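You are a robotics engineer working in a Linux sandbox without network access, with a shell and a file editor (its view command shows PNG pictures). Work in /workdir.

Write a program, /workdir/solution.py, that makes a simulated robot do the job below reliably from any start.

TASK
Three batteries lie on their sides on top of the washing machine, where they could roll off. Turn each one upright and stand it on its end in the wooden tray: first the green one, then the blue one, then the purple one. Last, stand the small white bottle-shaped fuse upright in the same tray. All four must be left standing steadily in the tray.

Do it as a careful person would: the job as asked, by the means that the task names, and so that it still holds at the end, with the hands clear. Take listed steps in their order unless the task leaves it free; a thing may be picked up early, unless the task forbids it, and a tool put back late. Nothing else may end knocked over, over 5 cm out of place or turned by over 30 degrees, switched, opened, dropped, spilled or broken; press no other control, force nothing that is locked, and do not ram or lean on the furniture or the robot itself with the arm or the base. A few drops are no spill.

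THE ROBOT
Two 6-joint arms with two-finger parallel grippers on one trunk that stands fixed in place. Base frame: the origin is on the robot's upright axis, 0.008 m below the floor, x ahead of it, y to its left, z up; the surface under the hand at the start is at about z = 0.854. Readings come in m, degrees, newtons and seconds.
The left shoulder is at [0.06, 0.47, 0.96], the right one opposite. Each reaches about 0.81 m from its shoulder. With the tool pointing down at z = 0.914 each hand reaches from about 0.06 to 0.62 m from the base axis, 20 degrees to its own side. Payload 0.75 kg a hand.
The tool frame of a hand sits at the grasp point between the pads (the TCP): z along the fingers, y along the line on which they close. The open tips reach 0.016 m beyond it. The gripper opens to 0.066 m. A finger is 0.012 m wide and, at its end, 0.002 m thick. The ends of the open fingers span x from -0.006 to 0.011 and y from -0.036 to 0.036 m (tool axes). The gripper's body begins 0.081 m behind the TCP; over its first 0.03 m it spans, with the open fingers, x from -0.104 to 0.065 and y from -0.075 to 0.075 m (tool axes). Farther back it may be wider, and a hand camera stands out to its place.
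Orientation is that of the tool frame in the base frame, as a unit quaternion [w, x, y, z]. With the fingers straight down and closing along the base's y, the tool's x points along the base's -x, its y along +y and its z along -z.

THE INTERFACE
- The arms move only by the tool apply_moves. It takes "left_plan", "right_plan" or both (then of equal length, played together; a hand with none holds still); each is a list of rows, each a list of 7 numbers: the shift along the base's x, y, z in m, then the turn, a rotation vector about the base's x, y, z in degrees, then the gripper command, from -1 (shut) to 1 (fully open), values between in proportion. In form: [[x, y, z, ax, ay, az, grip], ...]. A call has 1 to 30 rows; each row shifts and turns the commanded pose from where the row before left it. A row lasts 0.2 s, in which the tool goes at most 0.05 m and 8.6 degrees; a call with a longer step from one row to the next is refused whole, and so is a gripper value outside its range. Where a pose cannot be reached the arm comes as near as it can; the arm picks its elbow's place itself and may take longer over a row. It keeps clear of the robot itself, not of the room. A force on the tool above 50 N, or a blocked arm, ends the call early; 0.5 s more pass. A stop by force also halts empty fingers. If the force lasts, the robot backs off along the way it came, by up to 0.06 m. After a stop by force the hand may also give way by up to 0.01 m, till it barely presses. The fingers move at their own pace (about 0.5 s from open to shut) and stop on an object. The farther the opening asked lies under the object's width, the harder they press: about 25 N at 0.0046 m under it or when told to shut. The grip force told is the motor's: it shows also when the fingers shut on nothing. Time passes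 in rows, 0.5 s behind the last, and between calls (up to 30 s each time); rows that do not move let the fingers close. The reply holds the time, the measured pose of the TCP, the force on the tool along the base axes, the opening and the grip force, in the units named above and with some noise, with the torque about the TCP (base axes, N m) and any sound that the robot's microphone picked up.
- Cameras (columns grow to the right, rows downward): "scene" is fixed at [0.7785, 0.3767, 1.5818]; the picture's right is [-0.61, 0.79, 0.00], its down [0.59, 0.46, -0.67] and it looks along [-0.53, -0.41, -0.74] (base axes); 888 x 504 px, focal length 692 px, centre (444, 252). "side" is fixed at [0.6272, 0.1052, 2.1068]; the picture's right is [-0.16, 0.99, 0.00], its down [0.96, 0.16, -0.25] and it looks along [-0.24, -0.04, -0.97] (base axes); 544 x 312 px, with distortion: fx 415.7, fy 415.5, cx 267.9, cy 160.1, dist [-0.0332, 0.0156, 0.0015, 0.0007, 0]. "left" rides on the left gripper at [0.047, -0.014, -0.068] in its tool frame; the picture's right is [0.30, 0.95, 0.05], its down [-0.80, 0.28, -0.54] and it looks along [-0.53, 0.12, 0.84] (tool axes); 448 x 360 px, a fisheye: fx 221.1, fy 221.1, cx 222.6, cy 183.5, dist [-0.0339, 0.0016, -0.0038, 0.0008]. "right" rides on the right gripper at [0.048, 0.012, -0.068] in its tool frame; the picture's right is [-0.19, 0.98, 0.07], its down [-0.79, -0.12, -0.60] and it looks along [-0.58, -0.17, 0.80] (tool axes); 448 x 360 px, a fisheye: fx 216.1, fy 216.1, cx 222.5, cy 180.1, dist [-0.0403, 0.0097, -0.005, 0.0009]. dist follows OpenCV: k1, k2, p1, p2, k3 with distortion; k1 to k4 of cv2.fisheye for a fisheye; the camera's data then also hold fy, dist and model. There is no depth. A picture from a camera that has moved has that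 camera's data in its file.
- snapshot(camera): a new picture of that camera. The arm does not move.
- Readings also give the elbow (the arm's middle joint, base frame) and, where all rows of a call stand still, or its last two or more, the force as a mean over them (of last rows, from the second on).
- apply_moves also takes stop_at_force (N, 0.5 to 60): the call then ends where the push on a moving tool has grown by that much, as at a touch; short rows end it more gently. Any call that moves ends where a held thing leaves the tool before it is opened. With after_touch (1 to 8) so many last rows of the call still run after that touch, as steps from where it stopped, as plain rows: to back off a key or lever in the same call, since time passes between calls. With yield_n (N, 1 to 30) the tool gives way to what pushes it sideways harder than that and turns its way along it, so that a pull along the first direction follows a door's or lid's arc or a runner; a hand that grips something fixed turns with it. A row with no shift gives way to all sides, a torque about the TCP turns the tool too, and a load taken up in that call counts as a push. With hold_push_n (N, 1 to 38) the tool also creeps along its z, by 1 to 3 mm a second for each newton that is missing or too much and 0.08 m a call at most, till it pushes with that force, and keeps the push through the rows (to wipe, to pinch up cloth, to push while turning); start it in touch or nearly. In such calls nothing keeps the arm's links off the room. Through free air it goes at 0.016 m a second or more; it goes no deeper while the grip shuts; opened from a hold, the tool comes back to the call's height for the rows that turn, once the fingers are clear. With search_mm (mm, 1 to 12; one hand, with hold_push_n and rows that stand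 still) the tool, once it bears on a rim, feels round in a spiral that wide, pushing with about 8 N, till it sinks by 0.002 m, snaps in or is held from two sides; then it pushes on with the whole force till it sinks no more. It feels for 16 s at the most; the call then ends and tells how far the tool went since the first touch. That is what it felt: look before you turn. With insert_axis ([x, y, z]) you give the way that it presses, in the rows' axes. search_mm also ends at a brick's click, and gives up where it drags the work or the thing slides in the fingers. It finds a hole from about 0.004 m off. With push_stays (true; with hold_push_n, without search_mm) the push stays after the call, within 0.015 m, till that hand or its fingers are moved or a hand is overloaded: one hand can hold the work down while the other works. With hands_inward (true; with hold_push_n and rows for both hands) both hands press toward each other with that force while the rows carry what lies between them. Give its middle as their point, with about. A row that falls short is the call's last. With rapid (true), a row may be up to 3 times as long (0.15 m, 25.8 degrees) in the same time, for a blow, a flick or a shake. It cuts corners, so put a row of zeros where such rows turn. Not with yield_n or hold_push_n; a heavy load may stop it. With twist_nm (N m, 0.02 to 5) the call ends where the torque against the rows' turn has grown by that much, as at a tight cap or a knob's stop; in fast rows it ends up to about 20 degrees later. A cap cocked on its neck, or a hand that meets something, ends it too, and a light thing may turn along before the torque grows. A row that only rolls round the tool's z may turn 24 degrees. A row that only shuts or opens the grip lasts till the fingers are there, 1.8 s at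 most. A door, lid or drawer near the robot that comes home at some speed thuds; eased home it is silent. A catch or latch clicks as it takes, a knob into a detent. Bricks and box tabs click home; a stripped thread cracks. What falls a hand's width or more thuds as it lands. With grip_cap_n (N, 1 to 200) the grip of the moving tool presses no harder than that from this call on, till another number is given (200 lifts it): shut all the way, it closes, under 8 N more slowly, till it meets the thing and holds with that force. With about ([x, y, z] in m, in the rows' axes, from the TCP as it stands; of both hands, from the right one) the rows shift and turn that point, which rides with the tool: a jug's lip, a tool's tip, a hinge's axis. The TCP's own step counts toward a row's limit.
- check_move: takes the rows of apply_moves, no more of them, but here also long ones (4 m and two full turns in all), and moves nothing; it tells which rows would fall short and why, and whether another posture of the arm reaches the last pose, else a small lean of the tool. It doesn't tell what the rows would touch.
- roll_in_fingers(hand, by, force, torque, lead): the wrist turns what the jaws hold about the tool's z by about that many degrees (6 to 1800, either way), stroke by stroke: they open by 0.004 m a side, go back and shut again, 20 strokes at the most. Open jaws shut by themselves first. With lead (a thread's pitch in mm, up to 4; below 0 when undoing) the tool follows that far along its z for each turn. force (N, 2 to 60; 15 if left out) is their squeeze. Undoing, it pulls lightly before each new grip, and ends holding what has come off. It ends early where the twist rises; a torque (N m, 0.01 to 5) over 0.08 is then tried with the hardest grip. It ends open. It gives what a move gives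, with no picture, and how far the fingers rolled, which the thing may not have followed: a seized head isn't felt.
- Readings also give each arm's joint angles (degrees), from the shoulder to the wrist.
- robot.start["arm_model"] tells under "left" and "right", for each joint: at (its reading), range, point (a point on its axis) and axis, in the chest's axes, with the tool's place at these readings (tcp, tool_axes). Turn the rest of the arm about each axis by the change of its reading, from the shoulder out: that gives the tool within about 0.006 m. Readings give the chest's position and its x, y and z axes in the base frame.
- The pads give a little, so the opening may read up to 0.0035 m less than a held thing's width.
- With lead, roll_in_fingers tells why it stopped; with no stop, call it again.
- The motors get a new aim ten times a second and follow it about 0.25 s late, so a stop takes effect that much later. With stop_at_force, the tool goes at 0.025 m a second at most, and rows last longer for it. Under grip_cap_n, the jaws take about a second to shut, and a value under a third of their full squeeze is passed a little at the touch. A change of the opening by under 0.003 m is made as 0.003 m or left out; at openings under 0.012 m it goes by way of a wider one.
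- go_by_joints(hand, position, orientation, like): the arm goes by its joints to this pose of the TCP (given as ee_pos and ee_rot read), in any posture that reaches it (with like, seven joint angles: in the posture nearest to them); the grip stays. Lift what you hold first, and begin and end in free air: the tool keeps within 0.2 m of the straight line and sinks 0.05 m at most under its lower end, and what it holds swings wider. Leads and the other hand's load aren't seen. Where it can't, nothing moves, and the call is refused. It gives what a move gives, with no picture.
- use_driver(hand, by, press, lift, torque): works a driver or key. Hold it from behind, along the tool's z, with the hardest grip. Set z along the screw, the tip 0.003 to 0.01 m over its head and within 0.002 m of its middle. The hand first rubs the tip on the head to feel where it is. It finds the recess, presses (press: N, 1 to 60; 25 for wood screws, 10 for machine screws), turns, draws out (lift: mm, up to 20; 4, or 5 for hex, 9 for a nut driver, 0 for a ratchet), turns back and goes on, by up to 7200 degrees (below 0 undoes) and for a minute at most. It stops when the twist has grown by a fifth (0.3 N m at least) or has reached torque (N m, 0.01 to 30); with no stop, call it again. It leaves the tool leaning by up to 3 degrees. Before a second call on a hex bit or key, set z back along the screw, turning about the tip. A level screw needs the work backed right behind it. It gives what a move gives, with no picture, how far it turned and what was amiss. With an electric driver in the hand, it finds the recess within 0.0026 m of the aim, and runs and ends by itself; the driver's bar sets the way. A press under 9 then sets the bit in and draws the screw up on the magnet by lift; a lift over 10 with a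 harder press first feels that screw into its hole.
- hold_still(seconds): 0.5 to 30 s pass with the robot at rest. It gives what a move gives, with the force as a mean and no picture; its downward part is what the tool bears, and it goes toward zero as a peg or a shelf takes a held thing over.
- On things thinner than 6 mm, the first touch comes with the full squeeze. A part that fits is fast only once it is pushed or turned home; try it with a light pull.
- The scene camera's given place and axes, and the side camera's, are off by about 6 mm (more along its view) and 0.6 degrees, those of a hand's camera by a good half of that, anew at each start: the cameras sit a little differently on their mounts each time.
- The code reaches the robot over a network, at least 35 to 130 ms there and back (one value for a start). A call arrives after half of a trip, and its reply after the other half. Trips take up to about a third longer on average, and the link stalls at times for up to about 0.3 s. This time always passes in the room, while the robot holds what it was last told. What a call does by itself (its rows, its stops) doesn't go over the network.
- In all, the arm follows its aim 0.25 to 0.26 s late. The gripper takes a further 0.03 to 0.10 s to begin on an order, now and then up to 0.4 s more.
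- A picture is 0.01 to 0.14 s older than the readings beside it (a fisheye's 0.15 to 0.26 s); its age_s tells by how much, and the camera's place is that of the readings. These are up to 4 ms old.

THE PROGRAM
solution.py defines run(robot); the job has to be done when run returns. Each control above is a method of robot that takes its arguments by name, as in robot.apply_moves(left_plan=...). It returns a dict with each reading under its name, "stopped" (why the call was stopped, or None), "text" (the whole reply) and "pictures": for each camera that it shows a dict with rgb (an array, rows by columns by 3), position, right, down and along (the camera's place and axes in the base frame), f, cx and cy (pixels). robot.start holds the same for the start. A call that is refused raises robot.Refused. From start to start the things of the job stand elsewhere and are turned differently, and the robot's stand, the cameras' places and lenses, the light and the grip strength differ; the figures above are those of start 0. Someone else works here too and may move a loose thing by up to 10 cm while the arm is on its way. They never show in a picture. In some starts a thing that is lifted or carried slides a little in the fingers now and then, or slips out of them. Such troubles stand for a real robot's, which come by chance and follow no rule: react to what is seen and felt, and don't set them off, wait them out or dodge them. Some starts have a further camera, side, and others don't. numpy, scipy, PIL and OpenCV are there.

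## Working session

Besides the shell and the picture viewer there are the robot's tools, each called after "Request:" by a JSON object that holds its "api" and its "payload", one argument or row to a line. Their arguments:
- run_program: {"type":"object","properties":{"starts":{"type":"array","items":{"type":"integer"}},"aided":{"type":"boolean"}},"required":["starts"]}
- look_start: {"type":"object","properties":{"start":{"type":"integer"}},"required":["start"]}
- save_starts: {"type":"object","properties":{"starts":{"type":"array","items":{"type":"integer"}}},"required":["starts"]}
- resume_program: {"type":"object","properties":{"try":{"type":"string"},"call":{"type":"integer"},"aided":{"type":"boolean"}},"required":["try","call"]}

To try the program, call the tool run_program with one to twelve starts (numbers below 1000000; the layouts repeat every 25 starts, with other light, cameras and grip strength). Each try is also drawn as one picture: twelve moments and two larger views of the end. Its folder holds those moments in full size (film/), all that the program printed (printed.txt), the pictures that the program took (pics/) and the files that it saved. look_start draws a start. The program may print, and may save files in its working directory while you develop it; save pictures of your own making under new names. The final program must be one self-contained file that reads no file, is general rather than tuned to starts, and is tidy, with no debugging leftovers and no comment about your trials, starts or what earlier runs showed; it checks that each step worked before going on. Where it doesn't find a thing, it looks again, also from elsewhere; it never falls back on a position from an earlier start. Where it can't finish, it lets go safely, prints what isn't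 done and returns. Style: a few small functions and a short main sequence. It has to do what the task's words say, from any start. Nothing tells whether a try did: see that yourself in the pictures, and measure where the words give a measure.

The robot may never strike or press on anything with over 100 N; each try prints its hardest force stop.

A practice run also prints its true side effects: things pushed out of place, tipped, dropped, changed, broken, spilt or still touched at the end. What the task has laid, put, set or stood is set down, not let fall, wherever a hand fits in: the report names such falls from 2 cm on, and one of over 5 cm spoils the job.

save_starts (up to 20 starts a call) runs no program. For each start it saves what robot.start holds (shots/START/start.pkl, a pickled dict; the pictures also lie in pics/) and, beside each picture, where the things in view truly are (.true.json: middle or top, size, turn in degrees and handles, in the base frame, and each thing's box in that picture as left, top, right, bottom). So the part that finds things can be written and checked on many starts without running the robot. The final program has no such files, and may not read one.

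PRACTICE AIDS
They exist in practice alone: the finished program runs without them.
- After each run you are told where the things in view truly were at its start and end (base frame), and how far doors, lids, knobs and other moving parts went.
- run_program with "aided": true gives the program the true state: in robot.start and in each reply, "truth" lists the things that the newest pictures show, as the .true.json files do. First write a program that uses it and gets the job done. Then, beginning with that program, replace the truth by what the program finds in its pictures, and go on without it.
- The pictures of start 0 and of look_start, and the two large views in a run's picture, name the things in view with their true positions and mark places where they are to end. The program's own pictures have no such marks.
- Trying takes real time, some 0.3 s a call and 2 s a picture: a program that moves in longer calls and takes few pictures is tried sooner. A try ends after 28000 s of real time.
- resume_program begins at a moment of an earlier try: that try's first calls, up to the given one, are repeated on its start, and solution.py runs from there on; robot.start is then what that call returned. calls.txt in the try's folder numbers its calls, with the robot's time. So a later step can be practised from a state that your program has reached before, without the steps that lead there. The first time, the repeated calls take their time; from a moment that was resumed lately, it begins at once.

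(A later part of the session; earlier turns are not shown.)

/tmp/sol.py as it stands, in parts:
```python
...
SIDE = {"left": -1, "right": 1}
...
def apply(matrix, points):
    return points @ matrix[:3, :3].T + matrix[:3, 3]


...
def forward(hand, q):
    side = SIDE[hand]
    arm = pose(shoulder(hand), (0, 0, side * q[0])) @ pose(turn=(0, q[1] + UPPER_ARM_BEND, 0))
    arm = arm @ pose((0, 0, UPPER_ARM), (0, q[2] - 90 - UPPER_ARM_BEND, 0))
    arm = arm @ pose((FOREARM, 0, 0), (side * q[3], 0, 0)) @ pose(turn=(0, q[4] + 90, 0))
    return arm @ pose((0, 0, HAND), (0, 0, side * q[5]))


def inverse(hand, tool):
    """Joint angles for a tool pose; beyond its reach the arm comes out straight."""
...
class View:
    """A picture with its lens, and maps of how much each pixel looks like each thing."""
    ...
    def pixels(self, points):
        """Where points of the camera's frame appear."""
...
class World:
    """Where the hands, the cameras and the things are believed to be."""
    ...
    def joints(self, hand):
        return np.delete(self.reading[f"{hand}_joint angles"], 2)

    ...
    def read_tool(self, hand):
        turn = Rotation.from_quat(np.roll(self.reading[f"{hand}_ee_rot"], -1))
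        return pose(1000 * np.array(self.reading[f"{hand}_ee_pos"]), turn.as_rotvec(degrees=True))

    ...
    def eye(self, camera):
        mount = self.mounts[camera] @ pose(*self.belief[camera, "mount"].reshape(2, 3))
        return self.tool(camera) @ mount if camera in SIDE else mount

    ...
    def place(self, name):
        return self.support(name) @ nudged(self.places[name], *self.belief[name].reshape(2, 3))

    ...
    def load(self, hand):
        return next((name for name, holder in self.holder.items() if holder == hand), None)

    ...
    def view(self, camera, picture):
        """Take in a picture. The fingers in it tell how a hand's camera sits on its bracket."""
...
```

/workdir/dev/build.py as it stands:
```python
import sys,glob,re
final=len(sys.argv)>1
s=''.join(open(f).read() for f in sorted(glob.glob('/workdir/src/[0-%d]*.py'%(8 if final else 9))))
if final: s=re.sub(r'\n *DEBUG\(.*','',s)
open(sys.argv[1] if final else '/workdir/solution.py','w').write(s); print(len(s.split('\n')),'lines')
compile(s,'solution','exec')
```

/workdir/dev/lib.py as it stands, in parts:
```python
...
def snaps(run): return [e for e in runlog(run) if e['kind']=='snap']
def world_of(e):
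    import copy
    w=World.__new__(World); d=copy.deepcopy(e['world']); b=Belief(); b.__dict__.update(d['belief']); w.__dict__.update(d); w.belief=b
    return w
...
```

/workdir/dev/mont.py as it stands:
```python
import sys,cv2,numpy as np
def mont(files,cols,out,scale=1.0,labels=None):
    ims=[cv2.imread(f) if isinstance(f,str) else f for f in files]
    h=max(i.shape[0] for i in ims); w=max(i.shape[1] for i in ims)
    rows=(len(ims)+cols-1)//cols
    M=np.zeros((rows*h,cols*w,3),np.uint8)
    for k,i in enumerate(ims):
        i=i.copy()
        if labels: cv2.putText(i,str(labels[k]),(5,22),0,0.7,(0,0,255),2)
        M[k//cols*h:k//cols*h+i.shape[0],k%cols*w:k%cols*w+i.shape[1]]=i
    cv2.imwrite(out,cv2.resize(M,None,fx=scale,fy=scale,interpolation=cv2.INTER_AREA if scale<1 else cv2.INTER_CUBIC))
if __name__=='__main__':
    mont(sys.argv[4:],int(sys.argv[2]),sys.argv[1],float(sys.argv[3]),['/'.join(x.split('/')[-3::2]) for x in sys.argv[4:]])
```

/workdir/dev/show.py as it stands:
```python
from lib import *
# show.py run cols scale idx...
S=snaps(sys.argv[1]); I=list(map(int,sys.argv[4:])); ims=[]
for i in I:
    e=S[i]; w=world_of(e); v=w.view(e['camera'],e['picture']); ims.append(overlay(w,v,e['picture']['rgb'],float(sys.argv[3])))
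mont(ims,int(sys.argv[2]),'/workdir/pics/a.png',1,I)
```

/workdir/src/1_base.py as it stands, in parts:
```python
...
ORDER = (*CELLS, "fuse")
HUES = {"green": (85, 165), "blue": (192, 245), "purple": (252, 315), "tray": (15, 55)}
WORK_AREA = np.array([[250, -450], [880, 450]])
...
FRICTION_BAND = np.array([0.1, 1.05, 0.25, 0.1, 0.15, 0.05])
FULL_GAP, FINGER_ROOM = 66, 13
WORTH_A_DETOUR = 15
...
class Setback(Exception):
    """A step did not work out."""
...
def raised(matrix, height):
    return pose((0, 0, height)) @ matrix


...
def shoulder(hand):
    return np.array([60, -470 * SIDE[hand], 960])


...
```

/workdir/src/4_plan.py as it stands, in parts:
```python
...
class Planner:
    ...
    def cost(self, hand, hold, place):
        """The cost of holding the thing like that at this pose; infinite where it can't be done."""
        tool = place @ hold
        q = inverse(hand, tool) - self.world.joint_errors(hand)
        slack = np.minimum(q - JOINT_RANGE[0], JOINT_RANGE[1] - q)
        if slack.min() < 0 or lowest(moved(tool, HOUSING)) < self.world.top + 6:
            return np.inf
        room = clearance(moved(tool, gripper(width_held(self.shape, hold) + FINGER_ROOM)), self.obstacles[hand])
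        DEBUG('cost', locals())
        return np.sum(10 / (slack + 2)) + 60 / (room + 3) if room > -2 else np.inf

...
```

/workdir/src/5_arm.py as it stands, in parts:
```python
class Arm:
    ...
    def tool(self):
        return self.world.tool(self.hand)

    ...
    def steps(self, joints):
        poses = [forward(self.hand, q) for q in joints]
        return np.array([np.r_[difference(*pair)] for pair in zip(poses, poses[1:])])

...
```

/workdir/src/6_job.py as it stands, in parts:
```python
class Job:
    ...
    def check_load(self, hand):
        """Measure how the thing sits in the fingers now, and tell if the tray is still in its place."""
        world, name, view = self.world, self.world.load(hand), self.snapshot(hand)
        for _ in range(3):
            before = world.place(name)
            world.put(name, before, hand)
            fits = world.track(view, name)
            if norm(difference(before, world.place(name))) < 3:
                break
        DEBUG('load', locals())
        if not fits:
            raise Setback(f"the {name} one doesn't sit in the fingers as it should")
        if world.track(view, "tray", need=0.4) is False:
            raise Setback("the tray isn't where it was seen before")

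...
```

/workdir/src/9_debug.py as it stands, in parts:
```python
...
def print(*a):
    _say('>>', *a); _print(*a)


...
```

View /workdir/pics/a.png

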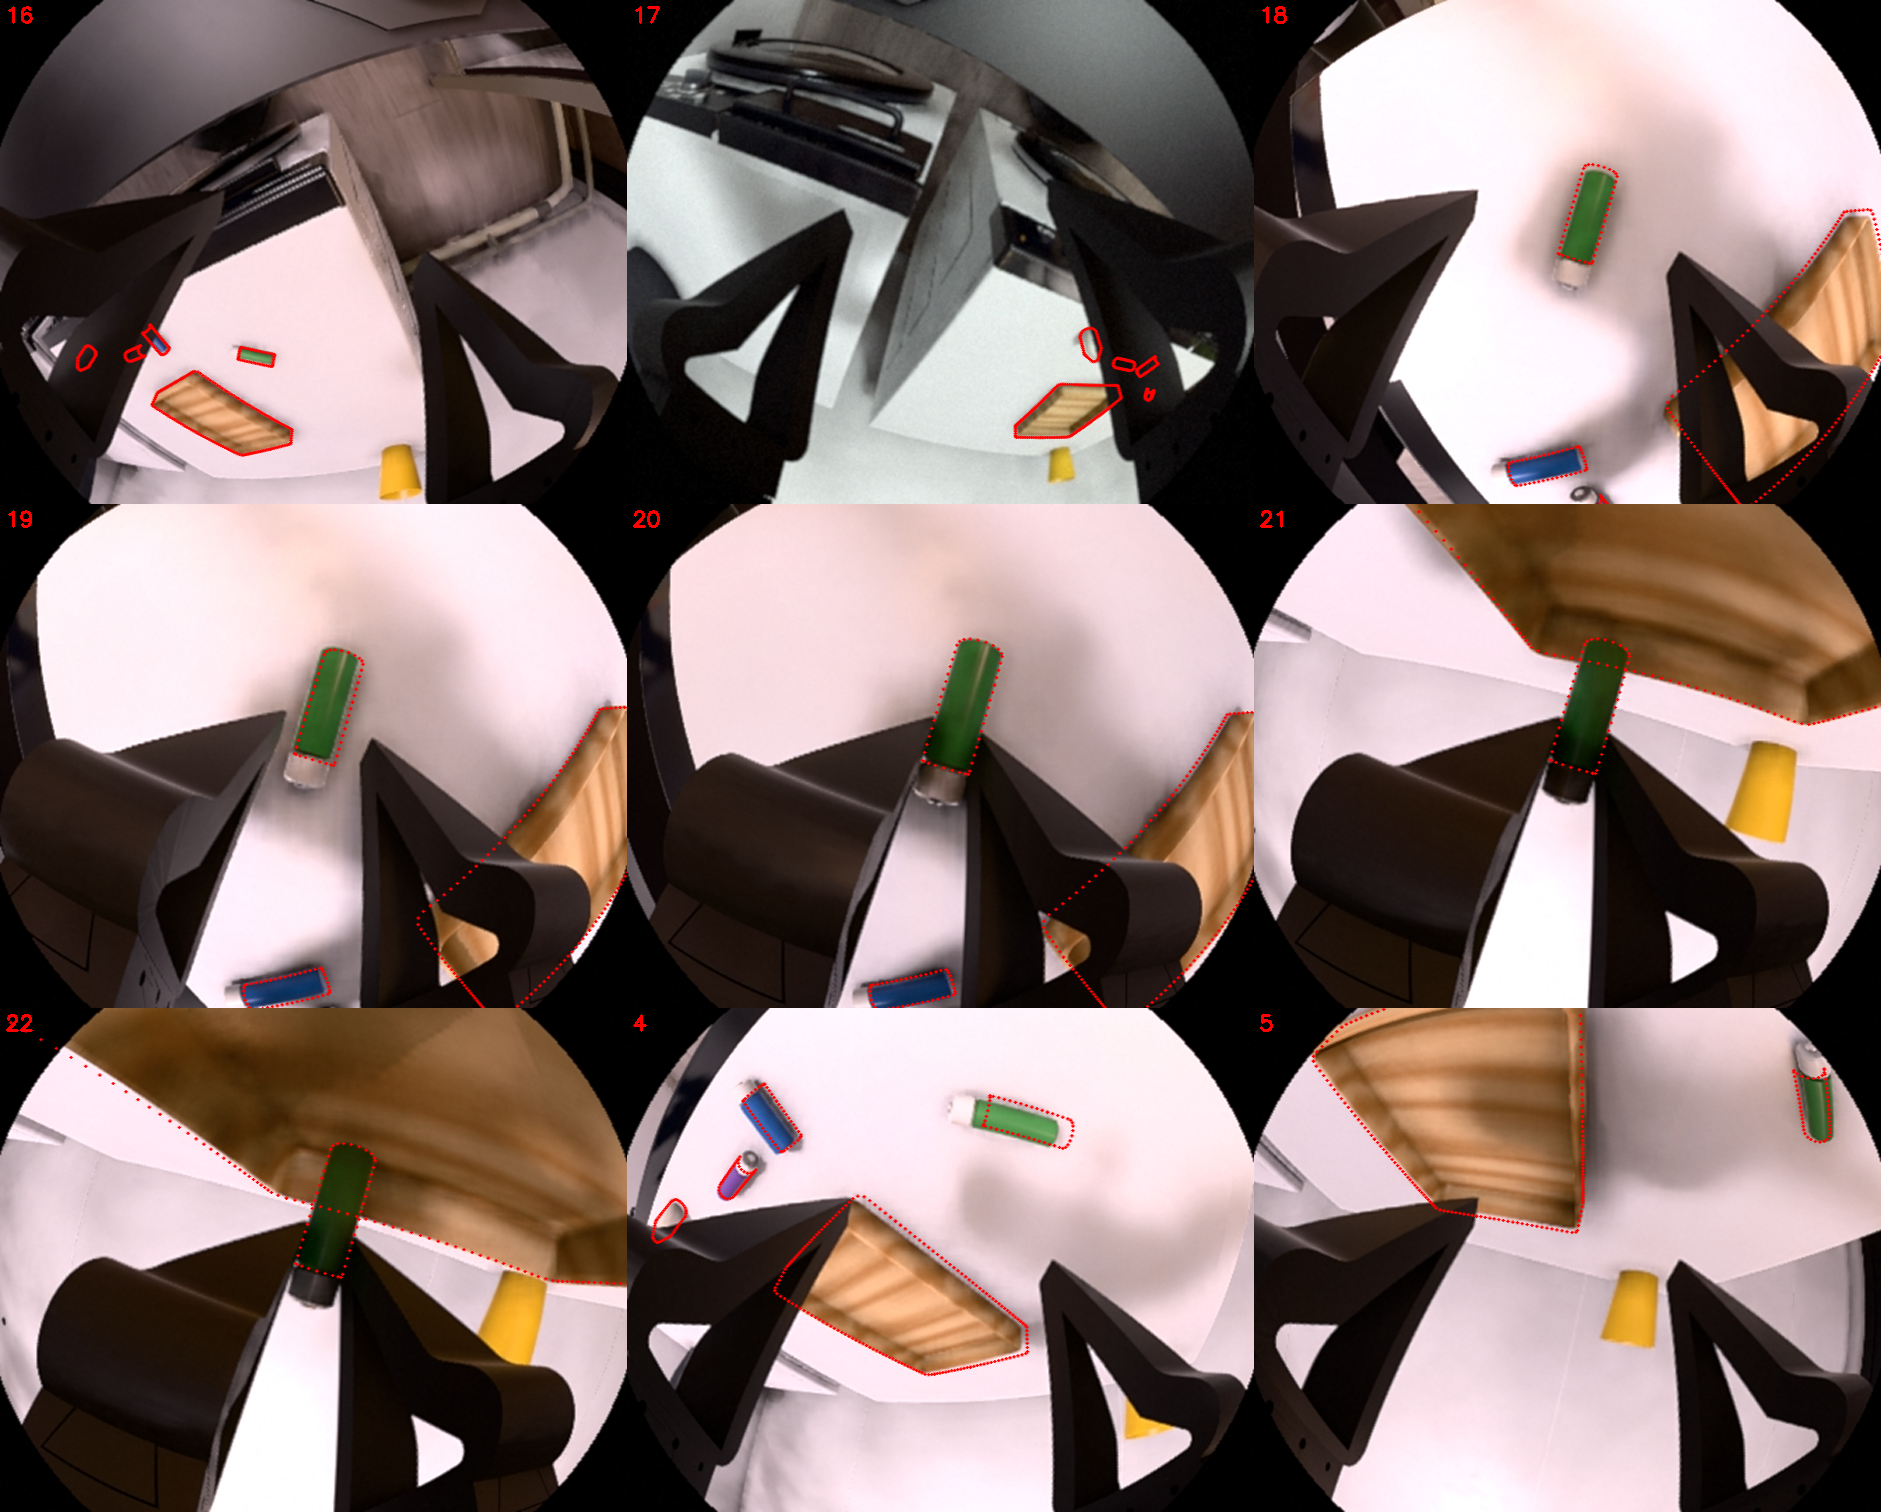

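```bash
cd /workdir/dev && cat > t10.py <<'E'
from lib import *
np.set_printoptions(formatter={'float':lambda x:'%5.2f'%x})
X=[];Y=[]
for f in sorted(glob.glob('/workdir/runs/00[34]*/log.pkl')):
    L=pickle.load(open(f,'rb')); w=World(L[0][4]); prev={h:w.joints(h) for h in SIDE}
    for k,h,p,R,r in L:
        if k!='move': continue
        w.reading=r; q=inverse(h,w.read_tool(h)); C=np.eye(4); C[:3,:3]=R; C[:3,3]=p*1000; qc=inverse(h,C)
        if norm(q-prev[h])>3 and q[4]>25: X.append((q,np.tanh((q-prev[h])/1),f)); Y.append(q-qc)
        prev[h]=q
Y=np.array(Y); Q=np.array([x[0] for x in X]); D=np.array([x[1] for x in X])
hand=np.array([ (lambda T:T[:2,2]@[np.cos(np.radians(q[0])),np.sin(np.radians(q[0]))])(forward('right',q)) for q in Q])
F=np.c_[np.sin(np.radians(Q[:,1]+11.3)),np.cos(np.radians(Q[:,1]+Q[:,2]-90)),hand,np.ones(len(Q))]
for j in range(6):
    A=np.c_[F,D[:,j]]; c=np.linalg.lstsq(A,Y[:,j],rcond=None)[0]; print(j,c,'res %.2f'%np.std(A@c-Y[:,j]),'raw %.2f'%np.std(Y[:,j]-c[-1]*D[:,j]))
S=snaps('006_start0')
for i in (20,21,22):
    e=S[i]; v=View('left',e['picture']); hsv=cv2.cvtColor(v.rgb,cv2.COLOR_RGB2HSV)
    print(i,[hsv[y,x] for x,y in((249,105),(245,125),(238,150),(232,180),(290,90),(200,80),(280,125))])
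E
python3 t10.py
```

```text
0 [ 0.40 -12.12 -0.37 11.52 -0.10] res 0.35 raw 0.47
1 [ 2.14  3.57  0.31 -3.77 -1.22] res 0.99 raw 1.15
2 [ 0.26 -0.74 -0.92  0.09 -0.10] res 1.51 raw 1.53
3 [-0.49 33.55  1.65 -32.50 -0.50] res 1.13 raw 1.36
4 [ 0.00 -8.00  0.39  8.77 -0.22] res 1.35 raw 1.38
5 [ 0.21 -27.31 -1.97 26.88  0.15] res 1.23 raw 1.38
20 [array([107.51,  0.59,  0.41], dtype=float32), array([105.68,  0.58,  0.40], dtype=float32), array([103.19,  0.66,  0.32], dtype=float32), array([104.25,  0.80,  0.27], dtype=float32), array([35.69,  0.06,  0.81], dtype=float32), array([31.44,  0.05,  0.99], dtype=float32), array([31.41,  0.07,  0.72], dtype=float32)]
21 [array([83.14,  0.81,  0.23], dtype=float32), array([94.44,  0.69,  0.26], dtype=float32), array([106.87,  0.64,  0.25], dtype=float32), array([104.18,  0.81,  0.11], dtype=float32), array([34.56,  0.88,  0.32], dtype=float32), array([34.16,  0.90,  0.32], dtype=float32), array([41.39,  0.03,  0.98], dtype=float32)]
22 [array([78.37,  0.89,  0.18], dtype=float32), array([85.17,  0.82,  0.23], dtype=float32), array([89.76,  0.71,  0.21], dtype=float32), array([97.36,  0.80,  0.16], dtype=float32), array([34.94,  0.62,  0.48], dtype=float32), array([34.72,  0.91,  0.27], dtype=float32), array([36.22,  0.69,  0.36], dtype=float32)]
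```

```bash
cd /workdir && python3 - <<'E'
p='src/5_arm.py'; s=open(p).read()
s=s.replace('''        poses = [forward(self.hand, q) for q in joints]
''','''        """The tool's steps between these joint angles. It is aimed higher the farther it reaches."""
        poses = [forward(self.hand, q) for q in joints]
        poses = [raised(tool, SAG * norm(tool[:2, 3] - shoulder(self.hand)[:2])) for tool in poses]
''')
open(p,'w').write(s)
p='src/1_base.py'; s=open(p).read()
s=s.replace("FULL_GAP, FINGER_ROOM","SAG = 0.04\nFULL_GAP, FINGER_ROOM").replace('"green": (85, 165)','"green": (68, 165)')
open(p,'w').write(s)
p='src/4_plan.py'; s=open(p).read()
s=s.replace("self.world.top + 6","self.world.top + 8")
open(p,'w').write(s)
p='src/6_job.py'; s=open(p).read()
s=s.replace('''        if not fits:
            raise Setback(f"the {name} one doesn't sit in the fingers as it should")
''','')
open(p,'w').write(s)
E
python3 dev/build.py
```

```text
1007 lines
```

Request:
{"api": "run_program", "payload": {
  "starts": [0,1,2],
  "aided": true
}}

```text
start 0: the program ran to its end; ended at 197 s after 125 calls; force stops 0; side effects: none; picture: runs/007_start0/film.png
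truly, at the start (base frame, m): rechargeable cell middle [0.406, 0.194, 0.861], turned -34.0 degrees; peg tray top [0.528, 0.064, 0.858], turned -71.0 degrees; rechargeable cell middle [0.346, 0.083, 0.861], turned -90.0 degrees; rechargeable cell middle [0.366, 0.03, 0.861], turned -173.0 degrees; bottle fuse middle [0.347, -0.089, 0.875], turned 13.0 degrees; washing machine power button middle [0.288, -0.167, 0.808], slid to -0.0 (shut 0.0, open 0.003); washing machine start button middle [0.291, -0.207, 0.808], slid to -0.0 (shut 0.0, open 0.003); washing machine program dial middle [0.263, 0.064, 0.805], turned to -24.0 degrees (shut -120.0, open 120.0); soap drawer middle [0.35, 0.253, 0.786], slid to 0.0 (shut 0.0, open 0.19); peg tray middle [0.528, 0.064, 0.866], turned -71.0 degrees; dryer water tank middle [0.451, -0.444, 0.797], turned -85.0 degrees
truly, at the end (base frame, m): rechargeable cell middle [0.593, 0.053, 0.883], turned 90.0 degrees; peg tray top [0.528, 0.064, 0.858], turned -71.0 degrees; rechargeable cell middle [0.574, 0.112, 0.883], turned 29.0 degrees; rechargeable cell middle [0.519, 0.094, 0.883], turned 19.0 degrees; bottle fuse middle [0.347, -0.089, 0.875], turned 13.0 degrees; washing machine start button middle [0.291, -0.207, 0.808], slid to -0.0 (shut 0.0, open 0.003); soap drawer middle [0.35, 0.253, 0.786], slid to 0.0 (shut 0.0, open 0.19); dryer water tank middle [0.451, -0.444, 0.797], turned -85.0 degrees; washing machine program dial middle [0.263, 0.064, 0.805], turned to -24.0 degrees (shut -120.0, open 120.0); tumble dryer program dial middle [0.308, -0.665, 0.802], turned to -100.0 degrees (shut -100.0, open 100.0); peg tray middle [0.528, 0.064, 0.866], turned -71.0 degrees
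truly, parts that move: washing machine power button slides from 0 (shut) to 3 (open) mm: -0 at the start, -0 to -0 on the way, -0 at the end; washing machine start button slides from 0 (shut) to 3 (open) mm: -0 at the start, -0 to -0 on the way, -0 at the end; washing machine program dial turns from -120 (shut) to 120 (open) degrees: -24 at the start, -24 to -24 on the way, -24 at the end; soap drawer slides from 0 (shut) to 190 (open) mm: 0 at the start, 0 to 0 on the way, 0 at the end; tumble dryer program dial turns from -100 (shut) to 100 (open) degrees: -100 at the start, -100 to -100 on the way, -100 at the end; washing machine door turns from 0 (shut) to 125 (open) degrees: 0 at the start, 0 to 0 on the way, 0 at the end
green left cost 8 tilt -30 -> [603.0 56.0]T
blue left cost 10 tilt -42 -> [584.0 113.0]T
purple left cost 10 tilt -42 -> [526.0 95.0]T
Setback: no hand can bring the blue one to the tray
Setback: no hand can bring the blue one to the tray
Setback: no hand can bring the blue one to the tray
Setback: no hand can bring the blue one to the tray
Not done: blue, purple, fuse

start 1: the program ran to its end; ended at 258 s after 182 calls; force stops 0; side effects: bottle fuse is still touched; peg tray is still touched; picture: runs/007_start1/film.png
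truly, at the start (base frame, m): rechargeable cell middle [0.45, 0.246, 0.862], turned 90.0 degrees; peg tray top [0.547, 0.039, 0.859], turned -109.0 degrees; rechargeable cell middle [0.381, 0.039, 0.862], turned 158.0 degrees; rechargeable cell middle [0.438, 0.168, 0.862], turned -156.0 degrees; bottle fuse middle [0.495, -0.097, 0.876], turned 126.0 degrees; washing machine power button middle [0.289, -0.159, 0.809], slid to -0.0 (shut 0.0, open 0.003); washing machine program dial middle [0.299, 0.073, 0.806], turned to -24.0 degrees (shut -120.0, open 120.0); washing machine start button middle [0.286, -0.199, 0.809], slid to -0.0 (shut 0.0, open 0.003); peg tray middle [0.547, 0.039, 0.867], turned -109.0 degrees; soap drawer middle [0.414, 0.247, 0.787], slid to 0.0 (shut 0.0, open 0.19); beaker middle [0.673, 0.27, 0.902], turned 40.0 degrees
truly, at the end (base frame, m): rechargeable cell middle [0.611, 0.047, 0.884], turned 81.0 degrees; peg tray top [0.547, 0.039, 0.859], turned -109.0 degrees; rechargeable cell middle [0.558, 0.071, 0.884], turned 10.0 degrees; rechargeable cell middle [0.497, 0.088, 0.884], turned 90.0 degrees; bottle fuse middle [0.524, 0.002, 0.881], turned 151.0 degrees; peg tray middle [0.547, 0.039, 0.867], turned -109.0 degrees; washing machine program dial middle [0.299, 0.073, 0.806], turned to -24.0 degrees (shut -120.0, open 120.0); soap drawer middle [0.414, 0.247, 0.787], slid to 0.0 (shut 0.0, open 0.19); beaker middle [0.673, 0.27, 0.902], turned 40.0 degrees; washing machine start button middle [0.286, -0.199, 0.809], slid to -0.0 (shut 0.0, open 0.003); box of plasters middle [0.764, -0.215, 0.907], turned 45.0 degrees; furniture polish can middle [0.799, 0.226, 0.952], turned -177.0 degrees; lid middle [0.799, 0.226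, 1.044], turned -177.0 degrees
truly, parts that move: washing machine power button slides from 0 (shut) to 3 (open) mm: -0 at the start, -0 to -0 on the way, -0 at the end; washing machine program dial turns from -120 (shut) to 120 (open) degrees: -24 at the start, -24 to -24 on the way, -24 at the end; washing machine start button slides from 0 (shut) to 3 (open) mm: -0 at the start, -0 to -0 on the way, -0 at the end; soap drawer slides from 0 (shut) to 190 (open) mm: 0 at the start, 0 to 0 on the way, 0 at the end; tumble dryer program dial turns from -100 (shut) to 100 (open) degrees: -100 at the start, -100 to -100 on the way, -100 at the end; washing machine door turns from 0 (shut) to 125 (open) degrees: 0 at the start, 0 to 0 on the way, 0 at the end
green left cost 12 tilt -0 -> [430.0 270.0]
Setback: the green one isn't where it was seen before
green left cost 13 tilt -15 -> [466.0 234.0]
green left cost 7 tilt -30 -> [614.0 45.0]T
blue left cost 10 tilt -30 -> [557.0 65.0]T
purple left cost 10 tilt -42 -> [501.0 85.0]T
fuse right cost 10 tilt 38 -> [537.0 9.0]T
Setback: the tray isn't where it was seen before
Setback: the tray isn't where it was seen before
Setback: the tray isn't where it was seen before
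Not done: fuse

start 2: the program ran to its end; ended at 257 s after 137 calls; force stops 0; side effects: none; picture: runs/007_start2/film.png
truly, at the start (base frame, m): rechargeable cell middle [0.395, 0.177, 0.857], turned -163.0 degrees; peg tray top [0.498, 0.043, 0.853], turned -98.0 degrees; rechargeable cell middle [0.331, -0.086, 0.857], turned 30.0 degrees; rechargeable cell middle [0.313, 0.03, 0.857], turned -131.0 degrees; bottle fuse middle [0.402, -0.052, 0.871], turned -176.0 degrees; washing machine power button middle [0.258, -0.172, 0.804], slid to -0.0 (shut 0.0, open 0.003); washing machine start button middle [0.26, -0.212, 0.804], slid to -0.0 (shut 0.0, open 0.003); soap drawer middle [0.333, 0.246, 0.782], slid to 0.0 (shut 0.0, open 0.19); washing machine program dial middle [0.24, 0.059, 0.801], turned to -24.0 degrees (shut -120.0, open 120.0); peg tray middle [0.498, 0.043, 0.862], turned -98.0 degrees; beaker middle [0.703, 0.219, 0.897], turned 106.0 degrees
truly, at the end (base frame, m): rechargeable cell middle [0.563, 0.068, 0.878], turned 10.0 degrees; peg tray top [0.498, 0.043, 0.853], turned -98.0 degrees; rechargeable cell middle [0.556, 0.004, 0.878], turned 160.0 degrees; rechargeable cell middle [0.503, 0.077, 0.878], turned -11.0 degrees; bottle fuse middle [0.42, -0.146, 0.871], turned -176.0 degrees; peg tray middle [0.498, 0.043, 0.862], turned -98.0 degrees; beaker middle [0.703, 0.219, 0.897], turned 106.0 degrees; beaker middle [0.73, 0.002, 0.897], turned 78.0 degrees; washing machine start button middle [0.26, -0.212, 0.804], slid to -0.0 (shut 0.0, open 0.003); soap drawer middle [0.333, 0.246, 0.782], slid to 0.0 (shut 0.0, open 0.19); dryer water tank middle [0.412, -0.454, 0.793], turned -87.0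 degrees; washing machine program dial middle [0.24, 0.059, 0.801], turned to -24.0 degrees (shut -120.0, open 120.0); beaker middle [0.761, -0.158, 0.897], turned -72.0 degrees; tumble dryer program dial middle [0.262, -0.671, 0.798], turned to -100.0 degrees (shut -100.0, open 100.0)
truly, parts that move: washing machine power button slides from 0 (shut) to 3 (open) mm: -0 at the start, -0 to -0 on the way, -0 at the end; washing machine start button slides from 0 (shut) to 3 (open) mm: -0 at the start, -0 to -0 on the way, -0 at the end; soap drawer slides from 0 (shut) to 190 (open) mm: 0 at the start, 0 to 0 on the way, 0 at the end; washing machine program dial turns from -120 (shut) to 120 (open) degrees: -24 at the start, -24 to -24 on the way, -24 at the end; tumble dryer program dial turns from -100 (shut) to 100 (open) degrees: -100 at the start, -100 to -100 on the way, -100 at the end; washing machine door turns from 0 (shut) to 125 (open) degrees: 0 at the start, 0 to 0 on the way, 0 at the end
green left cost 7 tilt -42 -> [563.0 66.0]T
blue right cost 10 tilt -30 -> [555.0 6.0]T
purple left cost 9 tilt -42 -> [503.0 73.0]T
purple left cost 24 tilt -30 -> [503.0 73.0]T
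Setback: the purple one isn't where it was seen before
purple left cost 22 tilt -15 -> [322.0 234.0]
Setback: the purple one isn't where it was seen before
purple left cost 27 tilt -15 -> [322.0 234.0]
Setback: the purple one isn't where it was seen before
purple left cost 21 tilt 15 -> [322.0 234.0]
Setback: the purple one isn't where it was seen before
Not done: purple, fuse
```

```bash
cd /workdir && for s in 0 1 2; do echo == $s; grep -E '^#.*(right survey|check_load|pick)|SURVEY|>>|!!' runs/007_start$s/trace.txt | sed -E 's/set_down\/check_load/CL/; s/fin [0-9]+\/[0-9]+ //g; s/\.[0-9]([] ])/\1/g' | grep -E 'survey|SURVEY|>>|fus' | cut -c1-250 | tail -n +5 | head -17; done
```

```text
== 0
>> green left cost 8 tilt -30 -> [603 56]T
#27 t=103 right survey tra 127/128 tra 158/160 tra 156/160 tra 130/134 gre 17/48 gre 0/48 gre 37/48 gre 36/48 blu 48/48(+1.34) blu 43/48(+0.15) blu 14/14 pur 41/48(+0.57) pur 14/48 fus 37/41 fus 38/48 fus 25/26
SURVEY top 853 tray [536 65] 19U s0 green [602 55] 55U s6 blue [359 84] 180 s7 purple [374 26] 98 s7 fuse [357 -87] 51U s0 clutter 51 spots 70
>> blue left cost 10 tilt -42 -> [584 113]T
#37 t=138 right survey tra 126/128 tra 158/160 tra 149/160 tra 123/134 gre 14/48 gre 0/48 gre 38/48 gre 36/48 blu 6/32 blu 0/48 blu 26/48 blu 29/48 pur 41/48(+0.55) pur 14/48 fus 38/41 fus 39/48 fus 24/26
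SURVEY top 854 tray [535 66] 19U s0 green [601 56] 36U s6 blue [580 115] 172U s9 purple [373 26] 98 s7 fuse [356 -87] 46U s0 clutter 36 spots 72
>> purple left cost 10 tilt -42 -> [526 95]T
#47 t=173 right survey tra 127/128 tra 159/160 tra 149/160 tra 116/134 gre 21/48 gre 0/48 gre 35/48 gre 36/48 blu 0/48 blu 0/48 blu 36/48(+0.16) pur 0/48 pur 0/48 pur 0/48 pur 39/48(+1.06) fus 37/41 fus 40/48 fus 23/25
SURVEY top 854 tray [535 66] 19U s0 green [600 55] -95U s6 blue [610 153] 50 s0 purple [550 132] 55 s0 fuse [356 -87] 49U s0 clutter 35 spots 71
>> Setback: no hand can bring the blue one to the tray
#51 t=173 right survey tra 127/128 tra 158/160 tra 149/160 tra 116/134 gre 24/48 gre 0/48 gre 37/48 gre 36/48 blu 0/48 blu 0/48 blu 35/48(+0.06) pur 0/48 pur 0/48 pur 0/48 pur 39/48(+1.06) fus 38/41 fus 40/48 fus 22/25
SURVEY top 854 tray [535 65] 18U s0 green [600 55] -99U s6 blue [610 153] 49 s0 purple [547 128] 57 s0 fuse [356 -87] 52U s0 clutter 35 spots 71
>> Setback: no hand can bring the blue one to the tray
#55 t=173 right survey tra 125/128 tra 158/160 tra 149/160 tra 116/134 gre 23/48 gre 0/48 gre 37/48 gre 36/48 blu 0/48 blu 0/48 blu 35/48(+0.02) pur 0/48 pur 0/48 pur 0/48 pur 41/48(+1.14) fus 38/41 fus 42/48 fus 22/25
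SURVEY top 854 tray [535 65] 18U s0 green [600 55] -102U s6 blue [612 155] 48 s0 purple [549 131] 59 s1 fuse [356 -87] 54U s0 clutter 35 spots 71
>> Setback: no hand can bring the blue one to the tray
#59 t=173 right survey tra 125/128 tra 159/160 tra 147/160 tra 116/134 gre 24/48 gre 0/48 gre 37/48 gre 37/48 blu 0/48 blu 0/48 blu 33/48(-0.16) pur 0/48 pur 0/48 pur 0/48 pur 42/48(+1.15) fus 37/41 fus 41/48 fus 22/25
== 1
>> green left cost 12 tilt -0 -> [430 270]
>> Setback: the green one isn't where it was seen before
#22 t=80 right survey tra 151/160 tra 138/160 tra 144/144 tra 155/160 gre 45/48(-0.50) gre 44/48(+0.26) gre 48/48(+1.30) blu 40/48(+0.62) blu 47/48(+0.27) pur 42/48(+0.70) pur 44/48(+0.28) pur 34/48(+0.02) fus 47/48 fus 35/48 fus 38/48
SURVEY top 855 tray [547 36] 160U s0 green [491 222] -3 s1 blue [379 32] 69 s7 purple [440 160] 114 s8 fuse [495 -98] 136U s0 clutter 49 spots 66
>> green left cost 13 tilt -15 -> [466 234]
#32 t=118 right survey tra 150/160 tra 138/160 tra 141/141 tra 155/160 gre 41/48(+0.71) gre 44/48(+0.30) gre 38/48(+0.15) blu 40/48(+0.63) blu 47/48(+0.27) pur 42/48(+0.68) pur 44/48(+0.26) pur 35/48(+0.09) fus 46/48 fus 34/48 fus 40/48
SURVEY top 855 tray [547 37] 160U s0 green [467 235] 90 s5 blue [378 32] 69 s8 purple [440 160] 114 s9 fuse [495 -98] 138U s0 clutter 47 spots 66
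>> green left cost 7 tilt -30 -> [614 45]T
#42 t=152 right survey tra 152/160 tra 138/160 tra 139/144 tra 150/160 gre 23/48 gre 0/48 gre 39/48 gre 37/48 blu 40/48(+0.62) blu 47/48(+0.27) pur 42/48(+0.68) pur 44/48(+0.26) pur 35/48(+0.02) fus 46/48 fus 34/48 fus 40/48
SURVEY top 855 tray [547 36] 160U s0 green [613 43] 44U s6 blue [378 32] 69 s9 purple [440 160] 114 s10 fuse [495 -98] 137U s0 clutter 47 spots 66
>> blue left cost 10 tilt -30 -> [557 65]T
#52 t=190 right survey tra 153/160 tra 139/160 tra 144/152 tra 145/160 gre 24/48 gre 0/48 gre 36/48 gre 36/48 blu 10/32 blu 0/48 blu 36/48 blu 36/48 pur 42/48(+0.66) pur 44/48(+0.25) pur 35/48(+0.10) fus 45/48 fus 36/48 fus 17/17 fus 39/48
SURVEY top 855 tray [547 36] 160U s0 green [612 43] 59U s6 blue [559 68] -94U s11 purple [440 160] 115 s12 fuse [495 -98] 136U s0 clutter 51 spots 66
>> purple left cost 10 tilt -42 -> [501 85]T
#62 t=223 right survey tra 151/160 tra 139/160 tra 136/144 tra 141/160 gre 23/48 gre 0/48 gre 32/48 gre 35/48 blu 11/33 blu 0/48 blu 33/48 blu 35/48 pur 13/48 pur 0/48 pur 21/48 pur 31/48 fus 47/48 fus 34/48 fus 42/48
SURVEY top 855 tray [547 36] 160U s0 green [612 43] 58U s6 blue [559 68] -46U s11 purple [498 84] -83U s13 fuse [495 -98] 134U s0 clutter 48 spots 66
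>> fuse right cost 10 tilt 38 -> [537 9]T
== 2
>> green left cost 7 tilt -42 -> [563 66]T
#27 t=107 right survey tra 132/160 tra 159/160 tra 154/160 tra 102/108 gre 0/48 gre 0/48 gre 40/48 gre 39/48 blu 48/48(+0.94) blu 44/48(+0.30) pur 48/48(+0.30) pur 43/48(+0.17) fus 44/48 fus 26/48 fus 45/48
SURVEY top 850 tray [499 43] 172U s0 green [563 67] 145U s6 blue [331 -80] -59 s4 purple [318 25] 139 s6 fuse [423 -144] 109U s0 clutter 190 spots 63
>> blue right cost 10 tilt -30 -> [555 6]T
#37 t=144 right survey tra 131/160 tra 158/160 tra 148/160 tra 97/110 gre 0/48 gre 0/48 gre 41/48 gre 37/48 blu 0/26 blu 0/48 blu 40/48 blu 23/48 pur 48/48(+0.32) pur 43/48(+0.17) fus 43/48 fus 28/48 fus 41/48
SURVEY top 850 tray [499 43] 172U s0 green [563 66] 100U s6 blue [556 2] -108U s6 purple [318 25] 139 s7 fuse [422 -145] 81U s0 clutter 191 spots 64
>> purple left cost 9 tilt -42 -> [503 73]T
#47 t=184 right survey tra 135/160 tra 159/160 tra 147/160 tra 94/110 gre 0/48 gre 0/48 gre 41/48 gre 38/48 blu 0/23 blu 0/48 blu 38/48 blu 23/48 pur 0/48 pur 0/48 pur 0/48 pur 36/48(+0.47) fus 44/48 fus 25/48 fus 40/48
SURVEY top 850 tray [499 43] 172U s0 green [563 66] 136U s6 blue [556 2] -106U s6 purple [523 107] 56 s0 fuse [422 -145] 55U s0 clutter 191 spots 64
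>> purple left cost 24 tilt -30 -> [503 73]T
>> Setback: the purple one isn't where it was seen before
#52 t=202 right survey tra 133/160 tra 158/160 tra 148/160 tra 93/110 gre 0/48 gre 0/48 gre 36/48 gre 37/48 blu 0/24 blu 0/48 blu 38/48 blu 22/48 pur 0/48 pur 0/48 pur 0/48 pur 40/48(+0.53) fus 45/48 fus 25/48 fus 43/48
SURVEY top 849 tray [499 43] 172U s0 green [563 66] 55U s6 blue [556 1] -75U s6 purple [526 111] 56 s0 fuse [422 -145] 49U s0 clutter 192 spots 65
>> purple left cost 22 tilt -15 -> [322 234]
>> Setback: the purple one isn't where it was seen before
#57 t=222 right survey tra 134/160 tra 159/160 tra 144/160 tra 93/110 gre 0/48 gre 0/48 gre 40/48 gre 38/48 blu 0/23 blu 0/48 blu 38/48 blu 22/48 pur 0/48 pur 0/48 pur 0/48 pur 38/48(+0.45) fus 42/48 fus 25/48 fus 42/48
SURVEY top 849 tray [499 43] 172U s0 green [563 66] 31U s6 blue [557 1] -81U s6 purple [525 108] 56 s1 fuse [422 -145] 39U s0 clutter 193 spots 65
```

View /workdir/runs/007_start1/film.png

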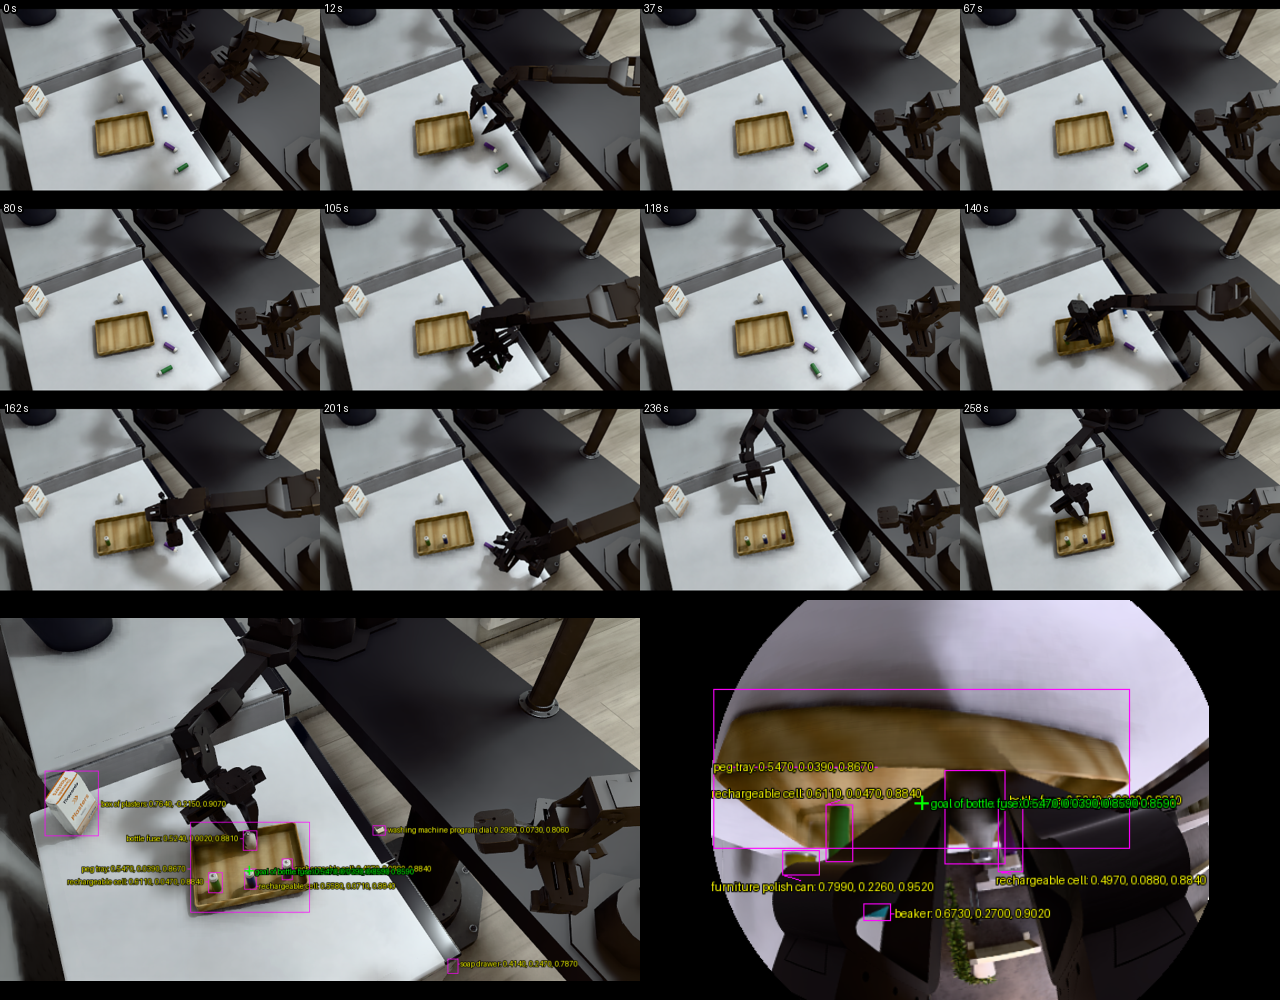

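```bash
cd /workdir && grep -A22 'MOVE fuse' runs/007_start1/trace.txt | cut -c1-200; cd dev; python3 show.py 007_start1 4 1 63 64 65 66 67 46 47 56 57 58 60 61
cat > crop.py <<'E'
from lib import *
# crop.py run:first ... : tray crops of survey pictures
ims=[]
for a in sys.argv[1:]:
    run,i=a.split(':'); S=snaps(run); i=int(i)
    for e in S[i-3:i+1]:
        w=world_of(e); v=w.view(e['camera'],e['picture']); c=apply(inv(w.eye(v.camera)),w.place('tray')[:3,3]+[0,0,20]); p=v.pixels(c); k=1.6*norm(c)/v.focal
        ims.append(cv2.warpAffine(e['picture']['rgb'][...,::-1],np.array([[k,0,200-k*p[0]],[0,k,150-k*p[1]]]),(400,300),flags=cv2.INTER_CUBIC))
mont(ims,4,'/workdir/pics/b.png')
E
python3 crop.py 007_start0:47 007_start1:62 007_start2:47
```

```text
MOVE fuse right cost 10 tilt 38 -> [537.0 9.0]T
>> fuse right cost 10 tilt 38 -> [537.0 9.0]T
    travel level max 125
    pick/travel r rows 15 err [-4.8 -2.7 -2.6] [-1.2 2.0 0.2]
#63 t=229 right pick fin 33/35 fin 27/27 fus 40/48
    pick/settle r rows 5 err [1.0 0.5 3.4] [0.2 -0.3 0.0]
    pick/settle r rows 1 err [-0.1 -0.4 -0.5] [0.3 -0.3 -0.1]
#64 t=232 right pick fus 37/48
    pick/settle r rows 4 err [0.2 -1.1 0.9] [-0.2 0.3 -0.6]
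    pick/settle r rows 1 err [-0.3 -0.7 -2.4] [-0.2 0.1 0.2]
    gap 20.4
    pick/rise r rows 5 err [-0.6 0.8 -5.6] [-0.1 0.8 -0.1]
#65 t=238 right set_down/check_load fus 25/25
    in hand [2.0 -0.0 14.9] pivot -144.0 skew 0.0 gap 20.4 at [494.4 -95.9 887.4] tilt 1.6 tra 25/46
    travel level max 41
    set_down/travel r rows 8 err [-14.0 -11.5 -4.3] [0.9 0.1 -0.4]
#66 t=240 right set_down/check_load fus 24/24
    in hand [2.0 0.1 14.9] pivot -144.1 skew -0.1 gap 20.4 at [522.8 -2.5 904.7] tilt 1.1 tra 111/125
    set_down/settle r rows 5 err [-12.4 -9.0 5.8] [0.1 -0.1 -0.1]
    set_down/settle r rows 2 err [-11.3 -7.1 3.6] [0.4 -0.4 -0.0]
    set_down/settle r rows 2 err [-9.8 -5.8 8.1] [1.3 -0.8 -0.1]
#67 t=244 right set_down/check_load fus 9/29
    in hand [2.2 0.2 14.6] pivot -143.6 skew -0.1 gap 20.4 at [527.2 3.2 889.3] tilt 1.5 tra 2/111
```

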